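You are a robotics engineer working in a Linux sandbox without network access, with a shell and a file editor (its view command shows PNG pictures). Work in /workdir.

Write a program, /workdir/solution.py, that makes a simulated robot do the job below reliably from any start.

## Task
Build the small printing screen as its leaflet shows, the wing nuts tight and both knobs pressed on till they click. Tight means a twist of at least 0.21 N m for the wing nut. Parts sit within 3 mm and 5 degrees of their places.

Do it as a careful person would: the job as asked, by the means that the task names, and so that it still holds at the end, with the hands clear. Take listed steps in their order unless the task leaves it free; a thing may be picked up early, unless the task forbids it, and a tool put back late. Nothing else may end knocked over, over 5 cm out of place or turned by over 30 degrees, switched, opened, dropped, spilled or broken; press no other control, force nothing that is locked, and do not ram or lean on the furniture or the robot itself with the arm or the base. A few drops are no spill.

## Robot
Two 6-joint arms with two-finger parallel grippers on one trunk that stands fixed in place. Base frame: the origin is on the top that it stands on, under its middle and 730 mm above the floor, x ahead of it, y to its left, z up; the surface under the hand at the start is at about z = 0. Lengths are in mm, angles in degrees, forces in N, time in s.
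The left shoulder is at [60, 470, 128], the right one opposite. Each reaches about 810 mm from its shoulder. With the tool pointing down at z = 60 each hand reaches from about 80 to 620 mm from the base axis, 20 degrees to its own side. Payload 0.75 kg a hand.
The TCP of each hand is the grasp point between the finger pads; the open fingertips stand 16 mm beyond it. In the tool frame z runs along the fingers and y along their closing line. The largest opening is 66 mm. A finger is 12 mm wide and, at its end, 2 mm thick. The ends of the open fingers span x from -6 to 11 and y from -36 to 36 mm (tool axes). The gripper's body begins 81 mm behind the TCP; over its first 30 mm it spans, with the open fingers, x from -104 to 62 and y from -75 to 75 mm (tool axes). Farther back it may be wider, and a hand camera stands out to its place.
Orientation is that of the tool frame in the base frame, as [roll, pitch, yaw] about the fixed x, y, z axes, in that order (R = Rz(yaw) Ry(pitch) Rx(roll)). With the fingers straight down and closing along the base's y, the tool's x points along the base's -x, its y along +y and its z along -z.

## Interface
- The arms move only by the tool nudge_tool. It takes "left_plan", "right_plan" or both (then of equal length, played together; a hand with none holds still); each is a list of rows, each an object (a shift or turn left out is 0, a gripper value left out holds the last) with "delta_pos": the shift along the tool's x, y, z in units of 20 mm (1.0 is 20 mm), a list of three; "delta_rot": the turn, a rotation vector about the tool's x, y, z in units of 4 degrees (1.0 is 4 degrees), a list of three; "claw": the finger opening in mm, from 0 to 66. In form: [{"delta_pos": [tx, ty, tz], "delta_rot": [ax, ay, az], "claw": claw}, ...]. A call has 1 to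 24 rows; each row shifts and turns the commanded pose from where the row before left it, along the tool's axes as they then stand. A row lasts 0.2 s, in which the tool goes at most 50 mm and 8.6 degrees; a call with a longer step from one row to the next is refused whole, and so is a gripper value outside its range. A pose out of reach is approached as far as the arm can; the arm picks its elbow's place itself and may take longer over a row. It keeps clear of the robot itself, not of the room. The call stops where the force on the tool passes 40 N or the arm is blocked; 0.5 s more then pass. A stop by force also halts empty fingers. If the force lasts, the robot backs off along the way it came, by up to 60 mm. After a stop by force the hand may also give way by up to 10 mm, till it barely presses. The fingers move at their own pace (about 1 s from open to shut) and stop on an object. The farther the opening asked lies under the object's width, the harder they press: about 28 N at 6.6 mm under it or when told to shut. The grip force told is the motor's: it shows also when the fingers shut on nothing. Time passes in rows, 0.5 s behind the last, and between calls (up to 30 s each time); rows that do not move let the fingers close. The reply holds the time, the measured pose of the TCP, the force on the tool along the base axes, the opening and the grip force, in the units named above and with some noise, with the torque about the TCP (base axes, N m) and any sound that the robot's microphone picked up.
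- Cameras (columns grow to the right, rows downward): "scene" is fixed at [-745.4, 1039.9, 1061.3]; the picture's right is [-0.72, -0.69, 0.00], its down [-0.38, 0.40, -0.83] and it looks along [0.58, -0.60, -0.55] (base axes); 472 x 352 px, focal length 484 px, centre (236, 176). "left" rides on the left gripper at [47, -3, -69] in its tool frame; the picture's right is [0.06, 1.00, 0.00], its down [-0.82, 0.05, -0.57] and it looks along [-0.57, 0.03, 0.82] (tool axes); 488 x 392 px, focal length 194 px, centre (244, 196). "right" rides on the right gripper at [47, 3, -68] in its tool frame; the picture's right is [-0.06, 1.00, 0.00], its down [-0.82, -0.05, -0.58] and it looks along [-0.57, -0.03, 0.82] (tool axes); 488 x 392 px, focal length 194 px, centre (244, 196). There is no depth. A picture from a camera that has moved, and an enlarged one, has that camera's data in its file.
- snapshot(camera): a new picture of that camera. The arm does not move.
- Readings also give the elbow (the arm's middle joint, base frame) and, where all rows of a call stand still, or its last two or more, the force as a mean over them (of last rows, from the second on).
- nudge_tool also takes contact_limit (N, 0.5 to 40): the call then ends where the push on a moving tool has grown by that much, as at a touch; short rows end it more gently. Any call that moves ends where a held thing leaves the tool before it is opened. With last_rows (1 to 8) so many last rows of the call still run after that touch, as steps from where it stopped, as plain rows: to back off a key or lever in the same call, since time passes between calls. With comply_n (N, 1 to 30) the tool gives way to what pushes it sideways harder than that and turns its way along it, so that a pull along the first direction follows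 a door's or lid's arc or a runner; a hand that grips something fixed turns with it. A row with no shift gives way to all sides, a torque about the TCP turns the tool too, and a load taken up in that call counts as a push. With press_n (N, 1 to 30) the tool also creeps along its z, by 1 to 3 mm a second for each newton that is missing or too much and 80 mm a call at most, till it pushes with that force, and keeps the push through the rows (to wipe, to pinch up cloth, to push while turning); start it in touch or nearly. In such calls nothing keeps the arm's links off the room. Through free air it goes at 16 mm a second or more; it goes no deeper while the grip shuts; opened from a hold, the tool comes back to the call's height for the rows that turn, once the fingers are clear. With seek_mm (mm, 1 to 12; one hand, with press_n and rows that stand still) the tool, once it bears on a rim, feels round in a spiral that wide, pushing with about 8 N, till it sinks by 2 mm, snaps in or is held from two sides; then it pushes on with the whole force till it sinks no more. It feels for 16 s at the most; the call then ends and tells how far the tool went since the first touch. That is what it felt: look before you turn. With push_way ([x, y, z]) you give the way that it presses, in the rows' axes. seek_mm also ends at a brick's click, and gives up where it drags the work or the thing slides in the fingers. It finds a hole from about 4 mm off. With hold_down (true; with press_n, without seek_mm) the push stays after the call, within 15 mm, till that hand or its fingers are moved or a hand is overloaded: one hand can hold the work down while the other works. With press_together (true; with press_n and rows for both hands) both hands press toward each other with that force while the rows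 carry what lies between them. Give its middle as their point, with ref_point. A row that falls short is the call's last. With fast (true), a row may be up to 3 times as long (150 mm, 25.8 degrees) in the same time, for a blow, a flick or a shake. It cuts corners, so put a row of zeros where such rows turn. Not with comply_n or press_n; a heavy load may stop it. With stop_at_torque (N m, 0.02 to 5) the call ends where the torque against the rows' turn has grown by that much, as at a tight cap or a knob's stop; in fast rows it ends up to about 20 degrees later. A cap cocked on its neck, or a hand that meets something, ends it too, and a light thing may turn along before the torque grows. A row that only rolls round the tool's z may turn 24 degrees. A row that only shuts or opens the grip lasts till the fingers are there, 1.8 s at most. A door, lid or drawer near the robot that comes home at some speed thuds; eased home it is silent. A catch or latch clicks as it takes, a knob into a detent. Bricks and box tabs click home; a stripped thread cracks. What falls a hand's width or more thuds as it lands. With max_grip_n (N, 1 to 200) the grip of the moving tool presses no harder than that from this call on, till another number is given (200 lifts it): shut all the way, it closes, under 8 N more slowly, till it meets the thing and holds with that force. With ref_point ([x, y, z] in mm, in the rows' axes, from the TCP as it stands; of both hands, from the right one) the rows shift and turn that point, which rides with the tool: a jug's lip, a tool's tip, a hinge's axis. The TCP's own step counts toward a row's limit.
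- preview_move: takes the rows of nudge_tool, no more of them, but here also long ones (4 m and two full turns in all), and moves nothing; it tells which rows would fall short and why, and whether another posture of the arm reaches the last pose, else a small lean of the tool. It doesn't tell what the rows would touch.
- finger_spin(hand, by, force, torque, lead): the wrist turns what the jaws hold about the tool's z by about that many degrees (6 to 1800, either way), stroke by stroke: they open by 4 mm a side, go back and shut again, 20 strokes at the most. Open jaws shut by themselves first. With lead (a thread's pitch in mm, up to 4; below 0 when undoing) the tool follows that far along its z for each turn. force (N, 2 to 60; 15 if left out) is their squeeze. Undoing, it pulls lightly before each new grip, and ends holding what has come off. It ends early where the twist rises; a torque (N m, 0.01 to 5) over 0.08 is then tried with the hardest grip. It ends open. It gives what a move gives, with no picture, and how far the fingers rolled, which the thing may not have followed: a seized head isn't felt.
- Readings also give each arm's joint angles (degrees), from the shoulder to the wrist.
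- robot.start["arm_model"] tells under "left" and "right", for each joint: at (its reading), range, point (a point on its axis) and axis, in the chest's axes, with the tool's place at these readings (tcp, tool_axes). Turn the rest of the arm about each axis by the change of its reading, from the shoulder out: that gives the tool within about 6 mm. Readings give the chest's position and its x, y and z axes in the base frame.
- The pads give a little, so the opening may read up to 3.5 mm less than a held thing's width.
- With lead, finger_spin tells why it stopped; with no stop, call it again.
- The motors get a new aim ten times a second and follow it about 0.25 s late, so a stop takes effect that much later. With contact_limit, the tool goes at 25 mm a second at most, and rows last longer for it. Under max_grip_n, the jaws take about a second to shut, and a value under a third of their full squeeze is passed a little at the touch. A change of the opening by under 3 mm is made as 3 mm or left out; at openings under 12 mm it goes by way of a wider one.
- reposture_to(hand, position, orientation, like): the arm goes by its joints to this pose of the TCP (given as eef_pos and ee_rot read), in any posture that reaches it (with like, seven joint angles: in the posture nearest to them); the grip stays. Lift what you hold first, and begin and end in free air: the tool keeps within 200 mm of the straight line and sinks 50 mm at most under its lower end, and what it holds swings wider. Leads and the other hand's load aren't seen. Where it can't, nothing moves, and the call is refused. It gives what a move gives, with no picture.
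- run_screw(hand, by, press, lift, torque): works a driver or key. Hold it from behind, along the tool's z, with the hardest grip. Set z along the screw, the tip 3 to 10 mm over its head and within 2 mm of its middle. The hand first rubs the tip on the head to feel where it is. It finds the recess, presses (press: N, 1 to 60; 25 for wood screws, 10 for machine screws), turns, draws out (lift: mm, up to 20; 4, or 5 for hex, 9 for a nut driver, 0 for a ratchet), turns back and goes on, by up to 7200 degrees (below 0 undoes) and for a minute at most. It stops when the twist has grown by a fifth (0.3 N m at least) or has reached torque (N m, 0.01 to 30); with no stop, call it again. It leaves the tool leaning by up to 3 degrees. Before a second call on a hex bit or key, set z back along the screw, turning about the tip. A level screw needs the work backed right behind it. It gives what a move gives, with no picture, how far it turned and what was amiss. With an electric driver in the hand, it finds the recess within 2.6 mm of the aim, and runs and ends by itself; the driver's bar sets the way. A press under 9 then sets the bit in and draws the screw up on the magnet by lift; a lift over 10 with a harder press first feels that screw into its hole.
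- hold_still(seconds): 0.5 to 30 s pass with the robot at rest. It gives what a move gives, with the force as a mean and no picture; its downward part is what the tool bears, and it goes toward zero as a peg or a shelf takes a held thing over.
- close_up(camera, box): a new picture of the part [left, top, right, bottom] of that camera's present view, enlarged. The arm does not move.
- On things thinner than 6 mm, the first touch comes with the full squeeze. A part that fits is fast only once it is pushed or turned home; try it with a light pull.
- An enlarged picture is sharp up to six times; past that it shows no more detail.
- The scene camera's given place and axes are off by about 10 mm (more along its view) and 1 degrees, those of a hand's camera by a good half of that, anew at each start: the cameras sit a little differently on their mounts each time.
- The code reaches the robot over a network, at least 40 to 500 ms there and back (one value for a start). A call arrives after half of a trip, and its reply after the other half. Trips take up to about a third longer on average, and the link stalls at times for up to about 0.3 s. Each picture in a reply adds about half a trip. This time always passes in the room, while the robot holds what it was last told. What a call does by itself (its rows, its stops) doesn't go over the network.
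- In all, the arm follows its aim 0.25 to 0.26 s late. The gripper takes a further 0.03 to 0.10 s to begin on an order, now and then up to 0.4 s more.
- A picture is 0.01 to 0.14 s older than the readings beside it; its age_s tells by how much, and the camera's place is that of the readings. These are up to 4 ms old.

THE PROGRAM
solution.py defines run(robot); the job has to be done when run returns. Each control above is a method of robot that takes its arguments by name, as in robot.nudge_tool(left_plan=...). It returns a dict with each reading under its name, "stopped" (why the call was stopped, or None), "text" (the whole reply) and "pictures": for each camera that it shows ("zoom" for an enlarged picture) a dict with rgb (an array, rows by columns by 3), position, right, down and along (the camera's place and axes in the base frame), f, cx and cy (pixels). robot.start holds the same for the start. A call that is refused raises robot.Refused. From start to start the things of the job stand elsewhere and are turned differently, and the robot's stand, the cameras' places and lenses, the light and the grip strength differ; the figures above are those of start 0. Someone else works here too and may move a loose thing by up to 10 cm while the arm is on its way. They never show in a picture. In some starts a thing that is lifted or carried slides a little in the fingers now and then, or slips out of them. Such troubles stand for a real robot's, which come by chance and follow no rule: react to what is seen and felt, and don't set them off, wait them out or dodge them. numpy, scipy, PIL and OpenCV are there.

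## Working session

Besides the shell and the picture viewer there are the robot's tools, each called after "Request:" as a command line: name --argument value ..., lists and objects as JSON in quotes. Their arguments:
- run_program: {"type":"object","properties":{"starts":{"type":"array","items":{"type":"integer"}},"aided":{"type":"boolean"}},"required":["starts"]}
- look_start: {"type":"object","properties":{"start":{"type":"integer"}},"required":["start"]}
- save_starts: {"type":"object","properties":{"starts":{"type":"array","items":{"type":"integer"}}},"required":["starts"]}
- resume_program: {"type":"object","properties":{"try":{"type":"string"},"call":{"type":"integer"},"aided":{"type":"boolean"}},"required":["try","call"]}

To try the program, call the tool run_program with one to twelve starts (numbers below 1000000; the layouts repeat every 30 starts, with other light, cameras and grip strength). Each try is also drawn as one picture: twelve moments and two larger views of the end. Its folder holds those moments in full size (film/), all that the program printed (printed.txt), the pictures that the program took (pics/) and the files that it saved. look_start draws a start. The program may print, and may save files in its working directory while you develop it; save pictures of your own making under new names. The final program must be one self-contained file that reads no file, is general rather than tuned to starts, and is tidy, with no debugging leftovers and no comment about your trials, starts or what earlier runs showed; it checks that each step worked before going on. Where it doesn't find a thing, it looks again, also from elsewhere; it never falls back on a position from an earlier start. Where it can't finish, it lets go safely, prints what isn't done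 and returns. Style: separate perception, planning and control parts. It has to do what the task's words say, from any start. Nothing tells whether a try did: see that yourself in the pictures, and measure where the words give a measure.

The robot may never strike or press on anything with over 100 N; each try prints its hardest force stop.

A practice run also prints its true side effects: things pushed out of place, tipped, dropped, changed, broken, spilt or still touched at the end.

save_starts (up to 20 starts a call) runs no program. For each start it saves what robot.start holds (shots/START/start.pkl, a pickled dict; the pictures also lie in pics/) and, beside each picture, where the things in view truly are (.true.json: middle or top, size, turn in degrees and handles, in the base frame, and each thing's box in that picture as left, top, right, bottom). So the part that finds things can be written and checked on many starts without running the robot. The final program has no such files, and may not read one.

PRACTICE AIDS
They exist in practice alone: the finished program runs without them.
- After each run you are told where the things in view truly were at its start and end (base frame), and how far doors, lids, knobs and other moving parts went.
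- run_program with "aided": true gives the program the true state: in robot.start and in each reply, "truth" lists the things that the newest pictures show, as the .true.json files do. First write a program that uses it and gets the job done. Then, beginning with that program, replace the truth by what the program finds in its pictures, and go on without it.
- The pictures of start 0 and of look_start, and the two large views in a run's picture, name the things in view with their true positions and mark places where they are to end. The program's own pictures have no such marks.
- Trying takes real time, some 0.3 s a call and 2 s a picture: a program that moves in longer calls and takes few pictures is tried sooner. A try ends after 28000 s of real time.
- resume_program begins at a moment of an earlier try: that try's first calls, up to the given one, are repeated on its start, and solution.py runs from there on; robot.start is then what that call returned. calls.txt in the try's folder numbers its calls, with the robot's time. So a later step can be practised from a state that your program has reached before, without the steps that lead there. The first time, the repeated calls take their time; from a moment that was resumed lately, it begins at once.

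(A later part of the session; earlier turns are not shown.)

```bash
cd /workdir; cat src/j_job.py
```

```text
# ======================================================================================
# The job
# ======================================================================================

MOST_STEPS, MOST_SETBACKS = 120, 10


class Job:
    def __init__(self, robot):
        self.robot, self.room, self.scene = robot, Room(), Scene()
        self.hands = {side: Hand(Arm(robot, side, self.room), self.scene) for side in SHOULDER}
        for hand in self.hands.values():
            hand.arm.pair = [each.arm for each in self.hands.values()]
        self.planner = Planner(self.scene, self.room)
        self.surveys, self.suspects = 0, []

    def hand(self, side):
        """The hand that is to work next, with the other one out of its way."""
        self.hands[other(side)].park()
        self.hands[side].parked = False
        return self.hands[side]

    # ---- getting to know the robot and the table ----

    def find_stencil(self):
        """Roughly where the panel lies: by the first pictures, or else by a look over the table."""
        place = stencil_place([Picture(data, camera_pose(data)) for data in self.robot.start["pictures"].values()])
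        for side in SHOULDER:
            if place is None:
                place = stencil_place(self.pictures_from(side, survey_poses(side, SURVEY_VIEWS, 0)))
        if place is None:
            raise Missed("the panel is not in sight")
        return place

    def learn_camera_mount(self, arm):
        for opening in (36, 28, 44):
            arm.set_grip(opening)
            around_fingers = np.array([(x, y, z) for x, z in ((26, 16), (-22, 5)) for y in (-42, 42)])
            quality = arm.calibration.fit_mount(arm.enlarged(around_fingers, arm.calibration.given_mount), arm.gap)
            note('mount', quality)
            if quality > 0.75:
                break
        arm.set_grip(66)

    def look_from(self, hand, view):
        """A picture from a tool pose, or None where the arm doesn't get there."""
        try:
            if not hand.arm.in_step:
                hand.arm.sync()
            hand.arm.swing(view, rest=1)
        except Blocked as trouble:
            note('view blocked', trouble)
            return None
        return hand.arm.look()

    def calibrate_arms(self):
        """Learns both arms' errors by looking at the panel from many postures."""
        for hand in self.hands.values():
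            hand.park()
        centre, sightings = self.find_stencil(), []
        calibrations = [hand.arm.calibration for hand in self.hands.values()]
        for side in SHOULDER:
            self.learn_camera_mount(self.hand(side).arm)
            for view in panel_views(self.room, side, centre):
                picture = self.look_from(self.hands[side], view)
                fit = picture and find_panel(picture, self.scene.panel)
                if fit:
                    sightings.append(Sighting(self.hands[side].arm.calibration, picture.q, picture.camera, fit))
                    self.scene.panel, misses = calibrate(calibrations, sightings)
            note('calibrated', len(sightings), misses)
            self.room.joint_offsets[side] = self.hands[side].arm.calibration.errors[:6]
        if not sightings:
            raise Missed("the panel can't be made out")

    def pictures_from(self, side, views):
        """Pictures of the table from these tool poses."""
        hand = self.hand(side)
        hand.rise(115)
        hand.arm.set_grip(66)
        return [picture for picture in (self.look_from(hand, view) for view in views) if picture]

    def survey(self):
        """Looks over the whole table with both hands, from somewhat other places each time.

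        The right hand also looks outward, as far as the wall is found to leave room for it.
        """
        vary = (0, 1, -1)[self.surveys % 3]
        self.surveys += 1
        pictures = [picture for side in SHOULDER for picture in self.pictures_from(side, survey_poses(side, SURVEY_VIEWS, vary))]
        outer = survey_poses("right", OUTER_VIEWS, vary)
        while True:
            views = [view for view in outer if self.room.reachable("right", view, 20)]
            outer = [view for view in outer if not self.room.reachable("right", view, 20)]
            pictures += self.pictures_from("right", views) if views else []
            survey_table(self.scene, self.room, pictures)
            if not any(self.room.reachable("right", view, 20) for view in outer):
                break
        note('survey', self.scene.panel[:2, 3], yaw_of(self.scene.panel), 'wall', self.room.wall, *[f'{p.kind.name}{p.middle.round()}' for p in self.scene.loose()])

    # ---- single steps ----

    def inspect(self, part):
        """Looks closely at a roughly known part, and forgets it if it isn't there; tells whether it was."""
        scene = self.scene
        p = np.r_[part.middle[:2], scene.floor_under(part.middle, [part]) + 5]
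        views = {side: viewing_pose(self.room, side, p, p[2] + 75) for side in SHOULDER}
        side = min(views, key=lambda side: views[side][0] + 8 * self.hands[side].parked)
        scene.parts = [known for known in scene.parts if known is not part]
        found = views[side][0] < np.inf and self.hand(side).inspect(part, views[side][1])
        twins = (known for known in scene.parts if known.seen_closely and known.kind is part.kind)
        if found and all(norm(part.middle - twin.middle) > 8 for twin in twins):
            scene.parts.append(part)
            scene.adopt_seated()
        return part in scene.parts

    def check_suspects(self):
        """Looks at a place where something went wrong, till no more parts turn up there; tells whether it looked."""
        for kind, T in self.suspects:
            if all(norm((part.middle - T[:3, 3])[:2]) > 22 for part in self.scene.loose()):
                if not self.inspect(Part(kind, T, seen=False)):
                    self.suspects = [suspect for suspect in self.suspects if norm(suspect[1] - T) > 5]
                return True
        return False

    def carry_out(self, transfer):
        hand, part, kind = self.hand(transfer.side), transfer.part, transfer.part.kind
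        note('transfer', transfer.side, kind.name, part.middle, 'tilt', tilt_of(part.pose), '->', transfer.seat, transfer.goal[:3, 3], tilt_of(transfer.goal), 'cost', transfer.cost, 'leans', tilt_of(transfer.grip.tool_for(part.pose)), tilt_of(transfer.grip.tool_for(transfer.goal)))
        seat, origin, lifted = inverse(self.scene.panel) @ transfer.goal, part.pose, False
        try:
            hand.take(part, transfer.grip)
            lifted = True
            if transfer.seat is None:
                hand.put(transfer.goal, look=not transfer.grip.rough)
            else:
                hand.mount(transfer.seat, seat)
        except (Missed, Blocked):
            self.learn_from_failure(transfer, origin, lifted)
            raise
        if transfer.seat is None:
            self.planner.used_spots.append(apply(transfer.goal, kind.middle)[:2])
            part.pose = shift(*(part.middle - apply(transfer.goal, kind.middle))[:2]) @ transfer.at_rest
            part.seen_closely = kind in BARS
        else:
            self.planner.used_spots.clear()

    def learn_from_failure(self, transfer, origin, lifted):
        """Makes that grip and seat less favoured, and marks the place where a small part may have been left."""
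        part, planner = transfer.part, self.planner
        planner.failed_poses.append(transfer.grip.tool_for(origin))
        planner.failed_seats += [(transfer.side, part.kind, transfer.seat)] * lifted
        if part.kind in SMALL_PARTS:
            part.seen_closely = part.seat is not None
            self.suspects.append((part.kind, levelled(transfer.goal if lifted else origin)))

    def clear_away(self, part, reserved):
        if not part.seen_closely:
            return self.inspect(part)
        transfer = self.planner.clearing(part, reserved)
        if transfer is None:
            raise Missed(f"a {part.kind.name} in the way can't be moved")
        self.carry_out(transfer)

    def shift_panel(self):
        """Takes a step toward having the panel where both arms can work on it; tells whether there is a way."""
        plan = self.planner.panel_shift()
        if plan:
            pull, hit, swept = plan
            note('shift', pull.side, self.scene.panel[:2, 3], yaw_of(self.scene.panel), '->', pull.goal[:2, 3], yaw_of(pull.goal), len(hit))
            if hit:
                self.clear_away(hit[0], swept)
            else:
                self.hand(pull.side).pull_panel(pull.part, pull.grip, pull.goal)
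        return bool(plan)

    def tighten(self, nut):
        """One hand holds the frame down while the other one screws the nut on."""
        scene, place = self.scene, nut.pose[:3, 3]
        side = self.planner.turning_arm(scene.panel, nut.seat) or min(SHOULDER, key=lambda side: radius_of(side, place))
        hand, helper = self.hand(side), self.hands[other(side)]
        hand.travel(hand.over_nut(nut, 90, NUT_GRIP_HEIGHT + 25, -65), 44)
        steady = self.planner.steadying_pose(helper.side, scene.panel, place, scene.blocks())
        if steady is not None:
            helper.press_on(steady)
            helper.arm.dip(1, STEADYING_FORCE)
        hand.screw_down(nut, helper.keep_pressing if steady is not None else lambda: None)
        hand.rise()
        if steady is not None:
            helper.park()
        if not hand.sits_right(nut):
            nut.fast = False
            raise Missed("a wing nut is not down on its washer")

    def press_home(self, knob):
        side, tool = self.planner.pressing_pose(knob)
        self.hand(side).press_knob(knob, tool)

    def advance(self, kind):
        """Does the next thing toward having all parts of this kind on the panel and fast."""
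        scene, planner = self.scene, self.planner
        if kind in SMALL_PARTS and not planner.workable(scene.panel, SMALL_PARTS) and self.shift_panel():
            return
        for part in scene.mounted(kind):
            if not part.fast:
                return self.tighten(part) if kind is NUT else self.press_home(part)
        obstacles = sorted(planner.in_the_way(kind), key=lambda part: part.kind is kind)
        if obstacles:
            alone = [part.kind for part in obstacles] == [kind] and not self.suspects
            transfer = planner.mounting(obstacles[0]) if alone else None
            return self.carry_out(transfer) if transfer else self.clear_away(obstacles[0], cells_under(scene.panel, 130, 100))
        if self.check_suspects():
            return
        unknown = [part for part in scene.loose() if not part.seen_closely]
        for part in unknown:
            if part.kind is kind:
                return self.inspect(part)
        transfer = planner.next_transfer(kind)
        if transfer:
            return self.carry_out(transfer)
        if scene.loose(kind) and not planner.workable(scene.panel, [kind]) and self.shift_panel():
            return
        if unknown and (kind in SMALL_PARTS or scene.loose(kind)):
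            return self.inspect(unknown[0])
        if scene.hints and kind in SMALL_PARTS and not scene.loose(kind):
            return self.inspect(scene.hints.pop(0))
        raise Missed(f"no {kind.name} is in sight and within reach")

    def come_free(self):
        """Puts back what a hand holds, and gets both hands clear."""
        for hand in sorted(self.hands.values(), key=lambda hand: hand.part is None):
            if hand.part:
                try:
                    hand.check_hold()
                    hand.put(hand.origin)
                except (Missed, Blocked):
                    hand.part = None
            if not hand.parked:
                hand.arm.set_grip(np.clip(hand.arm.gap + 12, 20, 66))
                hand.rise(115)
        for hand in self.hands.values():
            hand.park()

    def do_stage(self, kind):
        """Mounts all parts of a kind, starting afresh after each setback; tells whether it got done."""
        setbacks, upset = 0, False
        for _ in range(MOST_STEPS):
            if not self.scene.unfinished_seats(kind) or setbacks > MOST_SETBACKS:
                break
            try:
                if upset:
                    self.come_free()
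                    self.survey()
                    upset = False
                    continue
                checkpoint(self, kind.name.replace(' ', ''))
                self.advance(kind)
            except (Missed, Blocked) as trouble:
                note('SETBACK', trouble)
                print(f"Trying again: {trouble}.")
                setbacks, upset = setbacks + 1, not isinstance(trouble, Turned)
        return not self.scene.unfinished_seats(kind)

    def build(self):
        """Goes through the leaflet's steps as far as they can be done."""
        for kind in LEAFLET_ORDER:
            if not self.do_stage(kind):
                break

    def finish(self):
        """Lets go, draws both hands back, and tells what isn't done."""
        for _ in range(3):
            try:
                self.come_free()
                break
            except Blocked as trouble:
                print(f"The hands are not clear yet: {trouble}.")
        for kind in LEAFLET_ORDER:
            missing = len(self.scene.unfinished_seats(kind))
            if missing:
                print(f"Not done: {missing} of the {kind.name}s.")


def run(robot):
    job = Job(robot)
    try:
        job.calibrate_arms()
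        job.survey()
        job.build()
    except (Missed, Blocked) as trouble:
        print(f"Giving up: {trouble}.")
    finally:
        job.finish()
```

```bash
cd /workdir; cat src/g_grips.py src/g_plan.py | head -c 29500
```

```text
# ======================================================================================
# Planning: how to take a part
# ======================================================================================

CARRY_HEIGHT = 62.0
LEANS = (0, 12, -12, 22, -22, 32, -32, 40)
ALL_ROUND = range(0, 360, 30)
PAD_OUTLINE = np.array([(-15.6, 0, -24.7), (-1.2, 0, 15.3), (8.6, 0, 15.6), (16.2, 0, -24.4)])
HAND_SKIN = np.array([(x, y, z) for x in np.linspace(-104, 62, 8) for y in np.linspace(-75, 75, 7) for z in (-81, -112)]
                     + [(x, y, z) for x, z in ((65, -70), (88, -78)) for y in (-22, 0, 22)], float)


@functools.lru_cache(maxsize=64)
def finger_skin(opening):
    """Points on the fingers' inner and outer edges, the tips' first."""
    points = []
    for back in (0, 6, 12, 18, 26, 36, 50):
        for x in (-1.2 - 0.36 * back, PAD_MIDDLE, 8.6 + 0.19 * back):
            points += [(x, way * (opening / 2 + y), FINGERTIP - back) for way in (1, -1) for y in (0, 1.6 + 0.47 * back)]
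    return np.array(points)


def fingertips(opening):
    return finger_skin(opening)[:12]


def pinch(point, yaw, lean, low):
    """The tool's pose with its lowest corner at height `low` and the point midway across the pads."""
    outline = apply(tool_pose((0, 0, 0), 0, lean), PAD_OUTLINE)
    k = outline[:, 2].argmin()
    height = outline[k, 2] + max(point[2] - low, 2.0)
    across = [np.interp(height, edge[:, 2], edge[:, 0]) for edge in (outline[k:], outline[k::-1])]
    return tool_pose((point[0], point[1], low) - rot_z(yaw) @ (np.mean(across), 0, outline[k, 2]), yaw, lean)


def turned_about(point, R):
    return pose(R, point - R @ point)


class Grip:
    """A way to take a part: the part's pose in the tool's frame, its width there, and the opening before.

    A grip that is `only_to_shift` is not good enough for mounting, and in a `rough` one the part turns as
    the fingers shut. With `touch` the tips go down to the floor.
    """

    def __init__(self, held, width, cost, only_to_shift=False, touch=False, spare=12, rough=False):
        self.held, self.width, self.opening, self.cost = held, width, width + spare, cost
        self.only_to_shift, self.touch, self.rough = only_to_shift, touch, rough

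    def holds(self, gap):
        """Whether the shut fingers' gap is that of the part in this grip."""
        if self.only_to_shift:
            return 4 < gap < self.opening - 4
        return self.width - 7 < gap < self.width + 2.5

    def tool_for(self, T):
        return T @ inverse(self.held)


def squared(kind, held):
    """A part's pose in the tool's frame once the pads have centred it and, if it has flats, squared it up."""
    middle = apply(held, BAR_MIDDLE if kind in BARS else kind.middle)
    if kind in BARS:
        face = max((held[:3, 1], held[:3, 2]), key=lambda axis: abs(axis[1]))
        held = turned_about(middle, rot_of(np.degrees(np.cross(face * np.sign(face[1]), (0, 1, 0))))) @ held
    return shift(y=-middle[1]) @ held


def lean_cost(lean):
    """Leaning is worse where it lowers the camera, whose view then grazes the work."""
    return 0.7 * lean if lean > 0 else -0.3 * lean


def bar_grips(T, floor):
    """By two opposite faces; a bar that is propped on its peg takes a hand banked to match."""
    face, width = (T[:3, 1], 28) if abs(T[2, 2]) > 0.8 else (T[:3, 2], 20)
    slant, grips = np.degrees(np.arctan(face[2] / (face @ unit(np.cross(UP, T[:3, 0]))))), []
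    leans, banks = (LEANS, (-24, -14, 14, 24)) if abs(slant) < 22 else ((), (slant, 0.75 * slant, 0.5 * slant))
    for flip, offset in itertools.product((0, 180), (0, 20, -20, 40, -40, 60, -60)):
        point = apply(T, BAR_MIDDLE + (offset, 0, 0))
        low = max(point[2] - 6.5, floor + 3.5)
        for lean in leans:
            tool = pinch(point, yaw_of(T) + flip, lean, low)
            grips.append(Grip(inverse(tool) @ T, width, lean_cost(lean) + 0.008 * offset ** 2, abs(offset) > 40))
        for bank in banks:
            askew = abs(bank - slant)
            tool = turned_about(point, rot_of(bank * T[:3, 0])) @ pinch(point, yaw_of(T) + flip, 0, low)
            tool = shift(z=low - 2 - apply(tool, fingertips(width + 15))[:, 2].min()) @ tool
            grips.append(Grip(inverse(tool) @ T, width + 3 + 3 * (askew > 15), 40 + askew + 0.008 * offset ** 2, True))
    return grips


def nut_grips(T, floor):
    """By the tips of its wings, or failing that by its boss; upright, also on the wrist's axis, to be turned."""
    tips, upright, grips = apply(T, WING_TIPS), tilt_of(T) < 20, []
    point = np.r_[tips.mean(0)[:2], tips[:, 2].min()]
    low = max(point[2] - (9.5 if upright else 6), floor - 0.5)
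    for flip, lean in itertools.product((90, -90), LEANS):
        spins = upright and lean == 0
        tool = pinch(point, yaw_of(T) + flip, lean, low) @ shift(x=2.5 * spins)
        grips.append(Grip(inverse(tool) @ T, 33, 0.3 * abs(lean), not spins, low < floor))
    for flip, lean in itertools.product((0, 180), LEANS):
        tool = pinch(apply(T, (0, 0, 4)), yaw_of(T) + flip, lean, floor + 2)
        grips.append(Grip(inverse(tool) @ T, 14 if abs(T[2, 2]) > 0.3 else 9, 40 + 0.3 * abs(lean), True, spare=22))
    return grips


def knob_grips(T, floor):
    """By its head. Its tilt shows only where the camera sees its foot, which it doesn't from straight above."""
    head, grips = apply(T, (0, 0, 23)), []
    yaws = ALL_ROUND if abs(T[2, 2]) > 0.8 else heading(T[:3, 2]) + np.array([0, 180])
    for yaw, lean in itertools.product(yaws, LEANS):
        tool = pinch(head, yaw, lean, max(head[2] - 9, floor + 2))
        grips.append(Grip(inverse(tool) @ T, 28, 0.6 * abs(lean), lean < -15))
    return grips


def washer_grips(T, floor, rest):
    """By its rim: across the rail that it lies on, or, where it is tilted, at the ends of its level diameter."""
    middle, both_ways = apply(T, WASHER.middle), np.array([0, 180])
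    if tilt_of(T) > 14:
        yaws, low, touch = heading(T[:3, 2]) + both_ways, max(middle[2] - 5, floor), False
    elif floor == RAIL_TOP and T[2, 3] > RAIL_TOP - 4:
        yaws, low, touch = yaw_of(rest) + both_ways, T[2, 3] - 1.4, False
    else:
        yaws, low, touch = ALL_ROUND, T[2, 3] - 0.5, True
    return [Grip(inverse(pinch(middle, yaw, lean, low)) @ T, 22, lean_cost(lean), touch=touch)
            for yaw, lean in itertools.product(yaws, LEANS)]


def rough_grips(part, floor):
    """From any side, for a small part that lies where it can't be taken squarely."""
    grips = []
    for yaw, lean in itertools.product(range(0, 360, 20), LEANS + (-42, 50, -52)):
        held = inverse(pinch(part.middle, yaw, lean, floor + 2)) @ part.pose
        width = 2 * np.abs(apply(held, part.kind.model.a)[:, 1]).max() + 6 * (part.kind is KNOB)
        grips.append(Grip(held, round(width), 80 + 0.3 * abs(lean), True, spare=9, rough=True))
    return grips


def grips_of(part, floor, rest=None):
    """All the square ways to take a part as it rests now."""
    if part.kind is WASHER:
        return washer_grips(part.pose, floor, rest)
    return {NUT: nut_grips, KNOB: knob_grips}.get(part.kind, bar_grips)(part.pose, floor)


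def strain(room, side, tool, rise=CARRY_HEIGHT):
    """How awkward it is to come down to a pose from `rise` above it; infinite where that can't be done."""
    q = room.posture(side, tool, 3)
    if q is None or not room.reachable(side, shift(z=rise) @ tool, 3):
        return np.inf
    return 0.2 * max(60 - q[2], 0) + 0.03 * abs(q[5]) + 0.03 * abs(q[3]) + 0.08 * max(32 - q[4], 0) ** 2


def crowding(room, tool, opening, blocks):
    """A cost for fingers or hand that come near other things; infinite where they would touch."""
    hand, fingers = apply(tool, HAND_SKIN), apply(tool, finger_skin(opening))
    gap = min(gap_to_blocks(fingers, blocks), gap_to_blocks(hand[hand[:, 2] < 70], blocks) - 3, from_feet(fingers) - 79)
    return np.inf if gap < 1 else 2.0 * max(7 - gap, 0) + 25 * room.over_clutter(hand)


def viewing_pose(room, side, p, height):
    """The cost and the tool's pose for the easiest look down on a point with the hand's camera."""
    options = []
    for turn, lean in itertools.product((0, 45, -45, 90, -90, 135, -135, 180), (0, 15, -15, 30, 42)):
        tool = tool_pose(p, bearing(side, p) + turn, lean)
        tool = tool @ shift(-12, 0, (height - p[2]) / tool[2, 2])
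        options.append((strain(room, side, tool, 15) + 0.3 * abs(lean) + 0.02 * abs(turn), tool))
    return min(options, key=lambda option: option[0])
# ======================================================================================
# Planning: which arm brings which part where
# ======================================================================================

SPOTS = np.array(list(itertools.product(range(170, 540, 20), range(-470, 480, 20))), float)
DETOUR_COST = 12
STATIONS = list(itertools.product(range(290, 380, 10), range(-80, 81, 20), range(0, 360, 10)))


def other(side):
    return "left" if side == "right" else "right"


def turns_of(kind):
    """The turns about the upright axis that leave a part as good as it was."""
    return [pose(rot_z(yaw)) for yaw in range(0, 360, 180 if kind in BARS else 30)]


def with_up(up):
    """An orientation in which this direction of a part points upward."""
    axis = np.cross(up, UP)
    return rot_of(np.degrees(np.arccos(np.clip(up[2], -1, 1))) * (unit(axis) if norm(axis) > 1e-6 else np.eye(3)[0]))


def settled_poses(part, turn_over):
    """(cost, pose when let go, pose at rest) for setting a part down as it lay, or a quarter turn nearer upright."""
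    kind, now = part.kind, part.pose[2, :3]
    if part.upright or not turn_over:
        T = kind.resting(with_up(UP if part.upright else now))
        return [(0.0, T, T)]
    poses = []
    for target in [UP] if now[2] > -0.3 else [np.array([0.0, way, 0.0]) for way in (1, -1)]:
        toward = unit(np.cross(target, now))
        for tilt in np.linspace(0, kind.topple if target is UP else 35, 4) if abs(now[2] + 0.5) > 0.2 else [0]:
            poses.append((0.7 * tilt, kind.resting(with_up(rot_of(tilt * toward) @ target)), kind.resting(with_up(target))))
    return poses


class Transfer:
    """One arm takes a part with a grip and lets it go at a goal: a seat, or a spot where it comes to rest."""

    def __init__(self, side, part, grip, cost, goal, seat=None, at_rest=None):
        self.side, self.part, self.grip, self.cost = side, part, grip, cost
        self.goal, self.seat, self.at_rest = goal, seat, at_rest


def cheapest(options):
    return min((option for option in options if option), key=lambda option: option.cost, default=None)


class Planner:
    def __init__(self, scene, room):
        self.scene, self.room = scene, room
        self.failed_poses, self.failed_seats, self.used_spots, self.spin_cache = [], [], [], {}

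    def effort(self, side, tool, opening, blocks):
        """The cost of bringing the open fingers to a pose."""
        cost = strain(self.room, side, tool)
        return cost if cost == np.inf else cost + crowding(self.room, tool, opening, blocks)

    def usable_grips(self, side, part, rough=False):
        """The square or the rough grips that this arm can take, with their costs, the cheapest first."""
        scene, usable = self.scene, []
        floor = min(scene.floor_under(part.middle, [part]), part.kind.model.lowest(part.pose) + 4)
        blocks = [block for block in scene.blocks([part]) + part.blocks()[1:] if block[3] > floor + 1]
        for grip in rough_grips(part, floor) if rough else grips_of(part, floor, scene.rest):
            tool = grip.tool_for(part.pose)
            failures = sum(norm(pose_error(tool, failed)) < 9 for failed in self.failed_poses)
            usable.append((grip.cost + 15 * failures + self.effort(side, tool, grip.opening, blocks), grip))
        return sorted((pair for pair in usable if pair[0] < np.inf), key=lambda pair: pair[0])

    def can_spin(self, side, p):
        """Whether this arm can turn its upright hand all round over a point."""
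        key = (side, round(p[0] / 4), round(p[1] / 4))
        if key not in self.spin_cache:
            self.spin_cache[key] = all(
                self.room.reachable(side, tool_pose((4 * key[1], 4 * key[2], z), bearing(side, p) + turn), 4)
                for z in (43, 90) for turn in (0, -75, 75, -150, 150))
        return self.spin_cache[key]

    def seat_effort(self, side, kind, grip, goal, blocks):
        tool = grip.tool_for(goal)
        if grip.only_to_shift or kind is NUT and not self.can_spin(side, goal[:3, 3]):
            return np.inf
        q = solve_joints(side, tool)
        room_to_turn = 0.2 * abs(q[5] + 125) if kind is NUT and q is not None else 0
        return self.effort(side, shift(z=4) @ tool, grip.opening, blocks) + room_to_turn

    def to_seat(self, side, part, grips):
        """The cheapest way for this arm to bring a part straight to an open seat, or None."""
        scene, kind, best = self.scene, part.kind, None
        blocks = [block for block in scene.blocks([part]) if block[3] > kind.seats[0][2, 3] + 1]
        for (grip_cost, grip), seat, turn in itertools.product(grips, scene.open_seats(kind), turns_of(kind)):
            if best and grip_cost >= best.cost:
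                break
            goal = scene.seat_pose(kind, seat) @ turn
            cost = grip_cost + self.seat_effort(side, kind, grip, goal, blocks) + 12 * self.failed_seats.count((side, kind, seat))
            if cost < (best.cost if best else np.inf):
                best = Transfer(side, part, grip, cost, goal, seat)
        return best

    def mounting_grips(self, side, kind, panel, seats):
        """The grips of an upright part with which this arm can reach one of these seats, the cheapest first."""
        grips, known = [], {}
        for grip in grips_of(Part(kind, np.eye(4)), 0.0):
            key = round(grip.held[0, 2], 2)
            if kind not in (WASHER, KNOB) or key not in known:
                known[key] = min((self.seat_effort(side, kind, grip, panel @ kind.seats[seat] @ turn, [])
                                  for seat in seats for turn in turns_of(kind)), default=np.inf)
            grips.append((grip.cost + known[key], grip))
        return sorted((pair for pair in grips if pair[0] < np.inf), key=lambda pair: pair[0])

    def free_places(self, part, spots, reserved):
        """For each spot with room for the part: its place on the floor there, and the yaws that fit."""
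        scene = self.scene
        taken = np.zeros(GRID.shape[:2], bool) if reserved is None else reserved.copy()
        for foot, half_x, half_y, _ in scene.blocks([part]):
            taken |= cells_under(foot, half_x, half_y)
        space = np.minimum(scene.elbow_room, distances(taken))
        on_panel = cells_under(*panel_block(scene.panel)[:3])
        inside, outside = distances(~on_panel), distances(on_panel)
        half = part.kind.size[0] / 2 - 12 if part.kind in BARS else 0.0
        for spot in spots:
            floor = PANEL_TOP * on_panel[cells_of(spot)]
            yaws = []
            for yaw in range(0, 360, 15 if part.kind in BARS else 30):
                axis = spot + np.linspace(-half, half, 13)[:, None] * rot_z(yaw)[:2, 0]
                level = inside[cells_of(axis[4:9])].min() > 20 if floor else outside[cells_of(axis)].min() > 24
                if level and space[cells_of(axis)].min() > (24 if part.kind in BARS else 36):
                    yaws.append(yaw)
            if yaws:
                yield spot, floor, yaws

    def to_spot(self, side, part, grips, spots, turn_over=False, onward=None, reserved=None, enough=6):
        """The cheapest way to set a part down at one of the first few spots that will do, or None.

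        `onward` tells the cost of going on from a pose at rest.
        """
        blocks, poses = self.scene.blocks([part]), settled_poses(part, turn_over)
        grips, best = distinct(grips, part), None
        for spot, floor, yaws in itertools.islice(self.free_places(part, spots, reserved), 80 if grips else 0):
            before = best
            repeats = sum(norm(spot - used) < 25 for used in self.used_spots)
            for yaw, (pose_cost, let_go, at_rest) in itertools.product(yaws, poses):
                place, pose_cost = flat_pose(*spot, yaw, floor), pose_cost + 3 * max(repeats - 1, 0) ** 2
                for grip_cost, grip in grips:
                    limit = (best.cost if best else np.inf) - pose_cost - grip_cost
                    if limit <= 0:
                        break
                    cost = self.effort(side, grip.tool_for(place @ let_go), grip.opening, blocks)
                    if cost < limit:
                        cost += onward(place @ at_rest) if onward else 0
                        if cost < limit:
                            best = Transfer(side, part, grip, pose_cost + grip_cost + cost, place @ let_go, None, place @ at_rest)
                        break
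            enough -= bool(before or best)
            if enough <= 0:
                break
        return best

    def handy_spots(self, side, part, near=0.15):
        """Spots well within this arm's reach, the easiest and nearest first."""
        sweet = from_shoulder(side, 32, 370, 0)[:2, 3]
        cost = np.linalg.norm(SPOTS - sweet, axis=1) + near * np.linalg.norm(SPOTS - part.middle[:2], axis=1)
        return SPOTS[np.argsort(cost)]

    def shared_spots(self, giver):
        """Spots that both arms may reach, the easiest first; the one who takes over needs the straighter hand."""
        radii = [np.linalg.norm(SPOTS - SHOULDER[side][:2], axis=1) for side in (giver, other(giver))]
        cost = np.maximum(radii[0] - 20, radii[1]) + 2 * np.maximum(250 - SPOTS[:, 0], 0)
        return SPOTS[np.argsort(cost)][np.sort(cost) < 680]

    def onward_to_seat(self, side, part):
        """A function that tells what it costs this arm to mount a part like this one from a pose."""
        scene, kind = self.scene, part.kind
        seats = scene.open_seats(kind)
        grips, blocks = self.mounting_grips(side, kind, scene.panel, seats), scene.blocks([part])
        failures = min(self.failed_seats.count((side, kind, seat)) for seat in seats)

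        def onward(T):
            costs = (cost + self.effort(side, grip.tool_for(T), grip.opening, blocks) for cost, grip in grips)
            return 12 * failures + min(itertools.islice((cost for cost in costs if cost < np.inf), 4), default=np.inf)
        return onward if grips else None

    def turning_over(self, side, part, grips):
        """The way to stand a part up, else to lay it where it can be stood up."""
        def onward(T):
            laid = Part(part.kind, T)
            self.scene.parts.remove(part)
            way = self.to_spot(side, laid, self.usable_grips(side, laid), [laid.middle[:2]], True)
            self.scene.parts.append(part)
            return 60 + way.cost if way else np.inf
        spots = self.handy_spots(side, part)
        return (self.to_spot(side, part, grips, spots, True)
                or self.to_spot(side, part, grips, spots, False, onward, enough=1))

    def next_transfer(self, kind):
        """The next move that brings a loose part of this kind nearer to an open seat, or None.

        A part is set down on its way where it must be turned over, or where another grip or arm does much better.
        """
        options = [(side, part, self.usable_grips(side, part))
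                   for part in self.scene.loose(kind) if part.seen_closely for side in SHOULDER]
        options = sorted((option for option in options if option[2]), key=lambda option: option[2][0][0])
        upright = [option for option in options if option[1].upright]
        best = cheapest(self.to_seat(*option) for option in upright)
        worth = (best.cost if best else np.inf) - DETOUR_COST * (1 + len(self.used_spots))
        for same_arm, (side, part, grips) in itertools.product((True, False), upright):
            onward = self.onward_to_seat(side if same_arm else other(side), part) if grips[0][0] + 4 < worth else None
            spots = self.handy_spots(side, part) if same_arm else self.shared_spots(side)
            detour = onward and self.to_spot(side, part, grips, spots, False, onward)
            if detour and detour.cost < worth:
                return detour
        for side, part, grips in options:
            if not best and not part.upright:
                best = self.turning_over(side, part, grips)
        for side, part, grips in upright:
            if not best and (grips[0][0] > 25 or grips[0][1].only_to_shift):
                best = self.to_spot(side, part, grips, self.handy_spots(side, part))
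        for part in self.scene.loose(kind):
            best = best or self.fetching(part)
        return best

    def fetching(self, part, reserved=None):
        """The way to bring a small part to a handy spot in a rough grip, or None."""
        if part.kind in BARS or not part.seen_closely:
            return None
        return cheapest(self.to_spot(side, part, self.usable_grips(side, part, True), self.handy_spots(side, part),
                                     reserved=reserved) for side in SHOULDER)

    def clearing(self, part, reserved):
        """The way to put a part down outside the reserved cells, or None."""
        ways = []
        for side in SHOULDER:
            grips, spots = self.usable_grips(side, part), self.handy_spots(side, part)
            ways.append(self.to_spot(side, part, grips, spots, True, reserved=reserved)
                        or self.to_spot(side, part, grips, spots, reserved=reserved))
        return cheapest(ways) or self.fetching(part, reserved)

    def in_the_way(self, kind):
        """The loose parts that lie on the open seats of this kind."""
        blocks = [Part(kind, self.scene.seat_pose(kind, seat)).blocks()[0] for seat in self.scene.open_seats(kind)]
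        return [part for part in self.scene.loose() if gap_to_blocks(part.outline(), blocks) < -1]

    def mounting(self, part):
        """The way to bring this part straight to a seat, or None."""
        if not (part.seen_closely and part.upright):
            return None
        return cheapest(self.to_seat(side, part, self.usable_grips(side, part)) for side in SHOULDER)

    def steadying_pose(self, side, panel, stud_place, blocks=()):
        """Where this arm's shut fingers can press on the frame, well clear of a hand that turns on that stud."""
        points = [(x, y) for x in (-75, -25, 25, 75) for y in (86, -86)] + [(x, y) for x in (116, -116) for y in (43, -43)]
        options = []
        for p, turn, lean in itertools.product(apply(panel, flat(points, FRAME_TOP)), (0, 35, -35), (12, 28)):
            tool = pinch(p, bearing(side, p) + turn, lean, FRAME_TOP)
            body = apply(tool, np.vstack([Room.HAND, (0, 0, -HAND)]))
            apart = np.linalg.norm(body[:, :2] - stud_place[:2], axis=1).min()
            own_side = (body[-1, 1] - stud_place[1]) * np.sign(SHOULDER[side][1])
            if apart > 155 and own_side > 130 and norm(p[:2] - stud_place[:2]) > 150:
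                cost = self.effort(side, shift(z=8) @ tool, 0, blocks) + 0.2 * max(230 - apart, 0) + 0.2 * lean
                options.append((cost, tool))
        cost, tool = min(options, key=lambda option: option[0], default=(np.inf, None))
        return tool if cost < np.inf else None

    def pressing_pose(self, knob):
        """The arm and the pose that can best press a knob down with the shut fingertips."""
        top, options = apply(knob.pose, (0, 0, KNOB.size[2])), []
        for side, turn, lean in itertools.product(SHOULDER, (0, 45, -45), (0, 12, -12, 25)):
            tool = pinch(top, bearing(side, top) + turn, lean, top[2])
            options.append((strain(self.room, side, tool) + abs(lean), side, tool))
        return min(options, key=lambda option: option[0])[1:]

    def turning_arm(self, panel, seat, spare=0.0):
        """The arm that can turn a nut on this seat while the other one holds the frame, or None."""
        p = (panel @ NUT.seats[seat])[:3, 3]
        for side in sorted(SHOULDER, key=lambda side: radius_of(side, p)):
            if all(self.can_spin(side, p[:2] + spare * step) for step in rectangle(0.7, 0.7)):
                if spare or self.steadying_pose(other(side), panel, p) is not None:
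                    return side
        return None

    def workable(self, panel, kinds):
        """Whether all that is left to do for these kinds can be done with the panel at this pose."""
        scene = self.scene
        if NUT in kinds and not all(self.turning_arm(panel, seat) for seat in scene.unfinished_seats(NUT)):
            return False
        return all(any(self.mounting_grips(side, kind, panel, [seat]) for side in SHOULDER)
                   for kind in kinds if kind is not NUT for seat in scene.unfinished_seats(kind))

    def panel_shift(self):
        """The way to pull the panel by a bar to a workable place: the pull, the parts in the way, the cells swept."""
        scene, options = self.scene, []
        outlines = [(part, part.outline()) for part in scene.loose()]
        edge = flat([(x, y) for x in np.linspace(-130, 130, 9) for y in np.linspace(-100, 100, 7)], 0)
        for x, y, yaw in STATIONS:
            goal = flat_pose(x, y, yaw)
            turn = abs(wrap(yaw - yaw_of(scene.panel)))
            if turn <= 90 and all(self.turning_arm(goal, seat, 14) for seat in scene.unfinished_seats(NUT)):
                way = [blend(scene.panel, goal, t) for t in np.linspace(0.1, 1, 10)]
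                if min(scene.elbow_room[cells_of(apply(T, edge))].min() for T in way[2:]) > 6:
                    blocks = [panel_block(T) for T in way]
                    hit = [part for part, outline in outlines if gap_to_blocks(outline, blocks) < 5]
                    cost = 60 * len(hit) + 0.2 * norm(goal[:2, 3] - scene.panel[:2, 3]) + 0.3 * turn + 0.2 * abs(y)
                    options.append((cost, way, hit))
        handles = [(cost, side, bar, grip) for side in SHOULDER for bar in scene.mounted() if bar.kind in BARS
                   for cost, grip in self.usable_grips(side, bar) if not grip.only_to_shift]
        handles.sort(key=lambda handle: handle[0])
        for _, way, hit in sorted(options, key=lambda option: option[0])[:40]:
            moves = [T @ inverse(scene.panel) for T in way]
            pulls = (Transfer(side, bar, grip, cost, way[-1]) for cost, side, bar, grip in handles
                     if all(strain(self.room, side, move @ grip.tool_for(bar.pose)) < np.inf for move in moves[::-3]))
            pull = next(pulls, None)
            if pull and self.workable(way[-1], LEAFLET_ORDER):
                swept = np.any([cells_under(T, 130, 100) for T in [scene.panel] + way], axis=0)
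                return pull, hit, swept
        return None


class PinSearch:
    """Chooses where to aim a part at its pins, from a cloud of guesses at how far off they were measured.

    An offset is ahead, aside and, for a bar, how much farther aside its front end is.
    """

    def __init__(self, kind):
        spread = (1.2, 0.6, 0.5) if kind in BARS else (0.8, 0.7, 0.0)
        self.guesses = np.random.default_rng(1).standard_t(4, (3000, 3)) * spread
        self.guesses[0] = 0
        self.weights = np.ones(len(self.guesses))
        self.ends, self.play = ((1, -1), 1.7) if kind in BARS else ((0,), 1.05 if kind is NUT else 1.5)

    def chances(self, offset):
        """For each guess and each pin, the chance that it finds its hole."""
        miss = self.guesses - offset
        distance = np.hypot(miss[:, :1], miss[:, 1:2] + miss[:, 2:] * self.ends)
        return 0.9 / (1 + np.exp(np.minimum((distance - self.play) / 0.25, 30)))

    def best_offset(self):
        return max(self.guesses[:400], key=lambda offset: self.weights @ self.chances(offset).prod(1))

    def learn(self, offset, went_in):
        """Takes in a failed try; `went_in` tells for each pin whether it surely found its hole."""
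        chances = self.chances(offset)
        self.weights *= (1 - chances.prod(1)) * np.where(went_in, chances + 0.1, 1).prod(1)


def distinct(grips, part):
    """The best few grips; of those that differ only by the turn about a round part, the cheapest."""
    if part.kind in (WASHER, KNOB) and part.upright:
        grips = list({round(grip.held[0, 2], 1): (cost, grip) for cost, grip in grips[::-1]}.values())
    return sorted(grips, key=lambda pair: pair[0])[:24]
```

```bash
cd /workdir; cat src/g_grips.py src/g_plan.py | tail -c +29501; cat src/b_parts.py
```

```text
# ======================================================================================
# The kinds of parts, their places on the panel, and what is known about the table
# ======================================================================================


class Kind:
    """A kind of part.

    Its seats are poses on the panel. The pins that it goes on are given in a seat's frame, and `drop`
    is the height over the seat at which it meets their tips. Besides upright it can rest in the given
    stances, and it rights itself when it is let go with a tilt of up to `topple`.
    """

    def __init__(self, name, model, size, seats, pins, drop, stances=(), topple=0):
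        self.name, self.model, self.seats = name, model, seats
        self.pins, self.drop, self.topple = Model(pins), drop, topple
        self.size = np.array(size, float)
        self.middle = np.array([0, 0, size[2] / 2])
        self.corners = np.array(list(itertools.product((-0.5, 0.5), (-0.5, 0.5), (0, 1)))) * self.size
        self.stances = [self.resting(R) for R in (np.eye(3), *stances)]

    def resting(self, R):
        """The pose with this orientation that has its middle over the origin and touches the height 0."""
        return pose(R, (*-(R @ self.middle)[:2], -self.model.lowest(pose(R))))


FRAME_TOP = PANEL_TOP + BAR_HEIGHT
WASHER_TOP = FRAME_TOP + WASHER_HEIGHT
LONG_BAR = Kind("long bar", bar_model(130, 0), (260, 28, 20), [shift(0, y, PANEL_TOP) for y in (86, -86)],
                stud(116, 0, PANEL_TOP) + stud(-116, 0, PANEL_TOP), STUD_TOP - PANEL_TOP,
                [rot_x(90), rot_x(-90), rot_x(180)], 45)
SHORT_BAR = Kind("short bar", bar_model(100, 10, *peg(BAR_HEIGHT)), (200, 28, 32),
                 [flat_pose(x, 0, 90, PANEL_TOP) for x in (116, -116)],
                 stud(86, 0, PANEL_TOP) + stud(-86, 0, PANEL_TOP), STUD_TOP - PANEL_TOP - 10,
                 [rot_x(roll) for roll in (90, -90, 133, -133, 180)], 45)
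WASHER = Kind("washer", washer_model(), (22, 22, WASHER_HEIGHT), [shift(x, y, FRAME_TOP) for x, y in STUDS],
              stud(base=FRAME_TOP), STUD_TOP - FRAME_TOP, [rot_x(tilt) for tilt in (25, 50, 72, 90)], 60)
NUT = Kind("wing nut", nut_model(), (33, 14, 18), [shift(x, y, WASHER_TOP) for x, y in STUDS],
           stud(base=WASHER_TOP), STUD_TOP - WASHER_TOP,
           [rot_x(90), rot_x(119), rot_x(90) @ rot_z(23), rot_x(90) @ rot_z(-23), rot_x(180)], 27)
KNOB = Kind("knob", knob_model(), (28, 28, 30), [shift(x, 0, FRAME_TOP) for x in (116, -116)],
            peg(0), PEG_HEIGHT, [rot_x(77), rot_x(180)], 15)
BARS, SMALL_PARTS = (LONG_BAR, SHORT_BAR), (WASHER, NUT, KNOB)
LEAFLET_ORDER = BARS + SMALL_PARTS
BAR_MIDDLE = BAR_HEIGHT / 2 * UP
BOARD_TOP, RAIL_TOP = 7.0, 17.0


def pin_places(kind):
    """Where the pins go through a part."""
    return np.array([(x * (kind.size[0] / 2 - 14), 0, 0) for x in ((1, -1) if kind in BARS else (0,))], float)


class Part:
    """One part: loose, or on a seat of the panel, and there perhaps made fast."""

    def __init__(self, kind, T, seen=True):
        self.kind, self.pose, self.seen_closely = kind, T, seen
        self.seat, self.fast = None, False

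    @property
    def middle(self):
        return apply(self.pose, self.kind.middle)

    @property
    def upright(self):
        return tilt_of(self.pose) < 20

    def blocks(self):
        """Upright boxes round the part: each the pose of its foot, half length, half width and top."""
        T, corners = self.pose, self.kind.corners
        foot = flat_pose(*self.middle[:2], yaw_of(T) if abs(T[2, 0]) < 0.9 else 0)
        boxes = []
        if self.kind is SHORT_BAR:
            corners = np.minimum(corners, (np.inf, np.inf, BAR_HEIGHT))
            tip = apply(T, (0, 0, BAR_HEIGHT + PEG_HEIGHT - 4))
            boxes.append((shift(*tip[:2]), 5, 5, tip[2] + 4))
        corners = apply(inverse(foot) @ T, corners)
        if not self.seen_closely:
            return [(foot, 17, 17, corners[:, 2].max())]
        low, high = corners.min(0), corners.max(0)
        return [(foot @ shift(*(low + high)[:2] / 2), *(high - low)[:2] / 2, high[2])] + boxes

    def outline(self):
        """Points on the table round the part's edge."""
        foot, half_x, half_y, _ = self.blocks()[0]
        along = np.linspace(-half_x, half_x, int(half_x / 8) + 2)
        return apply(foot, [(x, y, 0) for x in along for y in (-half_y, half_y)])


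def gap_to_blocks(X, blocks):
    """How far the points stay beside or above the boxes."""
    if not len(blocks) or not len(X):
        return np.inf
    feet, half_x, half_y, top = (np.array(column) for column in zip(*blocks))
    Y = (X[None, :, :2] - feet[:, None, :2, 3]) @ feet[:, :2, :2]
    beside = np.abs(Y) - np.c_[half_x, half_y][:, None]
    beside = np.linalg.norm(np.maximum(beside, 0), axis=2) + np.minimum(beside.max(2), 0)
    return float(np.maximum(beside, X[:, 2] - top[:, None]).min())


def panel_block(T):
    return T, 130, 100, PANEL_TOP


class Scene:
    """The panel, the parts, the washers' rest, and a map of the distance to all other things on the table.

    The hints are places worth a close look when a part is missing.
    """

    def __init__(self):
        self.panel, self.rest, self.elbow_room = None, None, None
        self.parts, self.hints = [], []

    def move_panel(self, T):
        for part in self.mounted():
            part.pose = T @ inverse(self.panel) @ part.pose
        self.panel = T

    def seat_pose(self, kind, seat):
        return self.panel @ kind.seats[seat]

    def is_at_seat(self, part, seat):
        """Whether a part's pose is that of a seat; a wing nut or a knob that is not fast yet may stand higher."""
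        pins = pin_places(part.kind)
        places = apply(inverse(self.seat_pose(part.kind, seat)) @ part.pose, pins)
        across = np.linalg.norm(np.abs(places[:, :2]) - np.abs(pins[:, :2]), axis=1).max()
        highest = part.kind.drop + 3 if part.kind in (NUT, KNOB) and not part.fast else 4
        return part.upright and across < (8 if part.kind is NUT else 5) and -5 < places[:, 2].max() < highest

    def snap_to_seat(self, part):
        """Gives a mounted part its seat's pose; a wing nut keeps its turn and its height on the thread."""
        seat = self.seat_pose(part.kind, part.seat)
        height = np.clip(part.pose[2, 3] - seat[2, 3], 0, part.kind.drop) * (part.kind in (NUT, KNOB) and not part.fast)
        part.pose = flat_pose(*seat[:2, 3], yaw_of(part.pose), seat[2, 3] + height) if part.kind is NUT else shift(z=height) @ seat

    def adopt_seated(self):
        """Counts the loose parts that were seen on an open seat as mounted."""
        for part in self.loose():
            for seat in self.open_seats(part.kind):
                if part.seen_closely and self.is_at_seat(part, seat):
                    part.seat, part.fast = seat, part.kind in (*BARS, WASHER)
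                    self.snap_to_seat(part)

    def loose(self, kind=None):
        return [part for part in self.parts if part.seat is None and kind in (None, part.kind)]

    def mounted(self, kind=None):
        return [part for part in self.parts if part.seat is not None and kind in (None, part.kind)]

    def open_seats(self, kind):
        taken = [part.seat for part in self.mounted(kind)]
        return [seat for seat in range(len(kind.seats)) if seat not in taken]

    def unfinished_seats(self, kind):
        finished = [part.seat for part in self.mounted(kind) if part.fast]
        return [seat for seat in range(len(kind.seats)) if seat not in finished]

    def blocks(self, without=()):
        blocks = [(self.panel @ shift(x, y), 3, 3, STUD_TOP) for x, y in STUDS]
        blocks += [] if self.rest is None else [(self.rest @ shift(y=y), 75, 5.5, RAIL_TOP) for y in (31, -31)]
        return blocks + [block for part in self.parts if part not in without for block in part.blocks()]

    def blockers(self, without=(), margin=0.5):
        return [(part.kind.model, part.pose, margin) for part in self.parts if part not in without and part.seen_closely]

    def before(self, part):
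        """The things that may hide a part: the studs, and the parts that it does not rest on."""
        foot = part.kind.model.lowest(part.pose)
        below = [other for other in self.parts if other.blocks()[0][3] < foot + 4]
        return [(PANEL, self.panel, 0.3)] + self.blockers([part] + below)

    def assembly(self):
        """The model of the panel with its bars and washers, and those parts."""
        parts = [part for part in self.mounted() if part.kind in (*BARS, WASHER)]
        pieces = [moved(piece, part.kind.seats[part.seat]) for part in parts for piece in part.kind.model.pieces]
        return Model(PANEL.pieces + pieces), parts

    def floors_near(self, p):
        """The heights at which a small part near this point may rest."""
        floors = {self.floor_under(p + step) for step in flat([(0, 0), *rectangle(6, 6)], 0)}
        return sorted(floors | ({BOARD_TOP} if RAIL_TOP in floors else set()))

    def floor_under(self, p, without=()):
        """The height of whatever lies under a point."""
        floors = [panel_block(self.panel)]
        floors += [part.blocks()[0] for part in self.parts if part.kind in BARS and part not in without]
        if self.rest is not None:
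            floors.append((self.rest, 75, 55, RAIL_TOP))
        point = np.array([[p[0], p[1], -1e3]])
        return max([0.0] + [floor[3] for floor in floors if gap_to_blocks(point, [floor]) <= 0])
```

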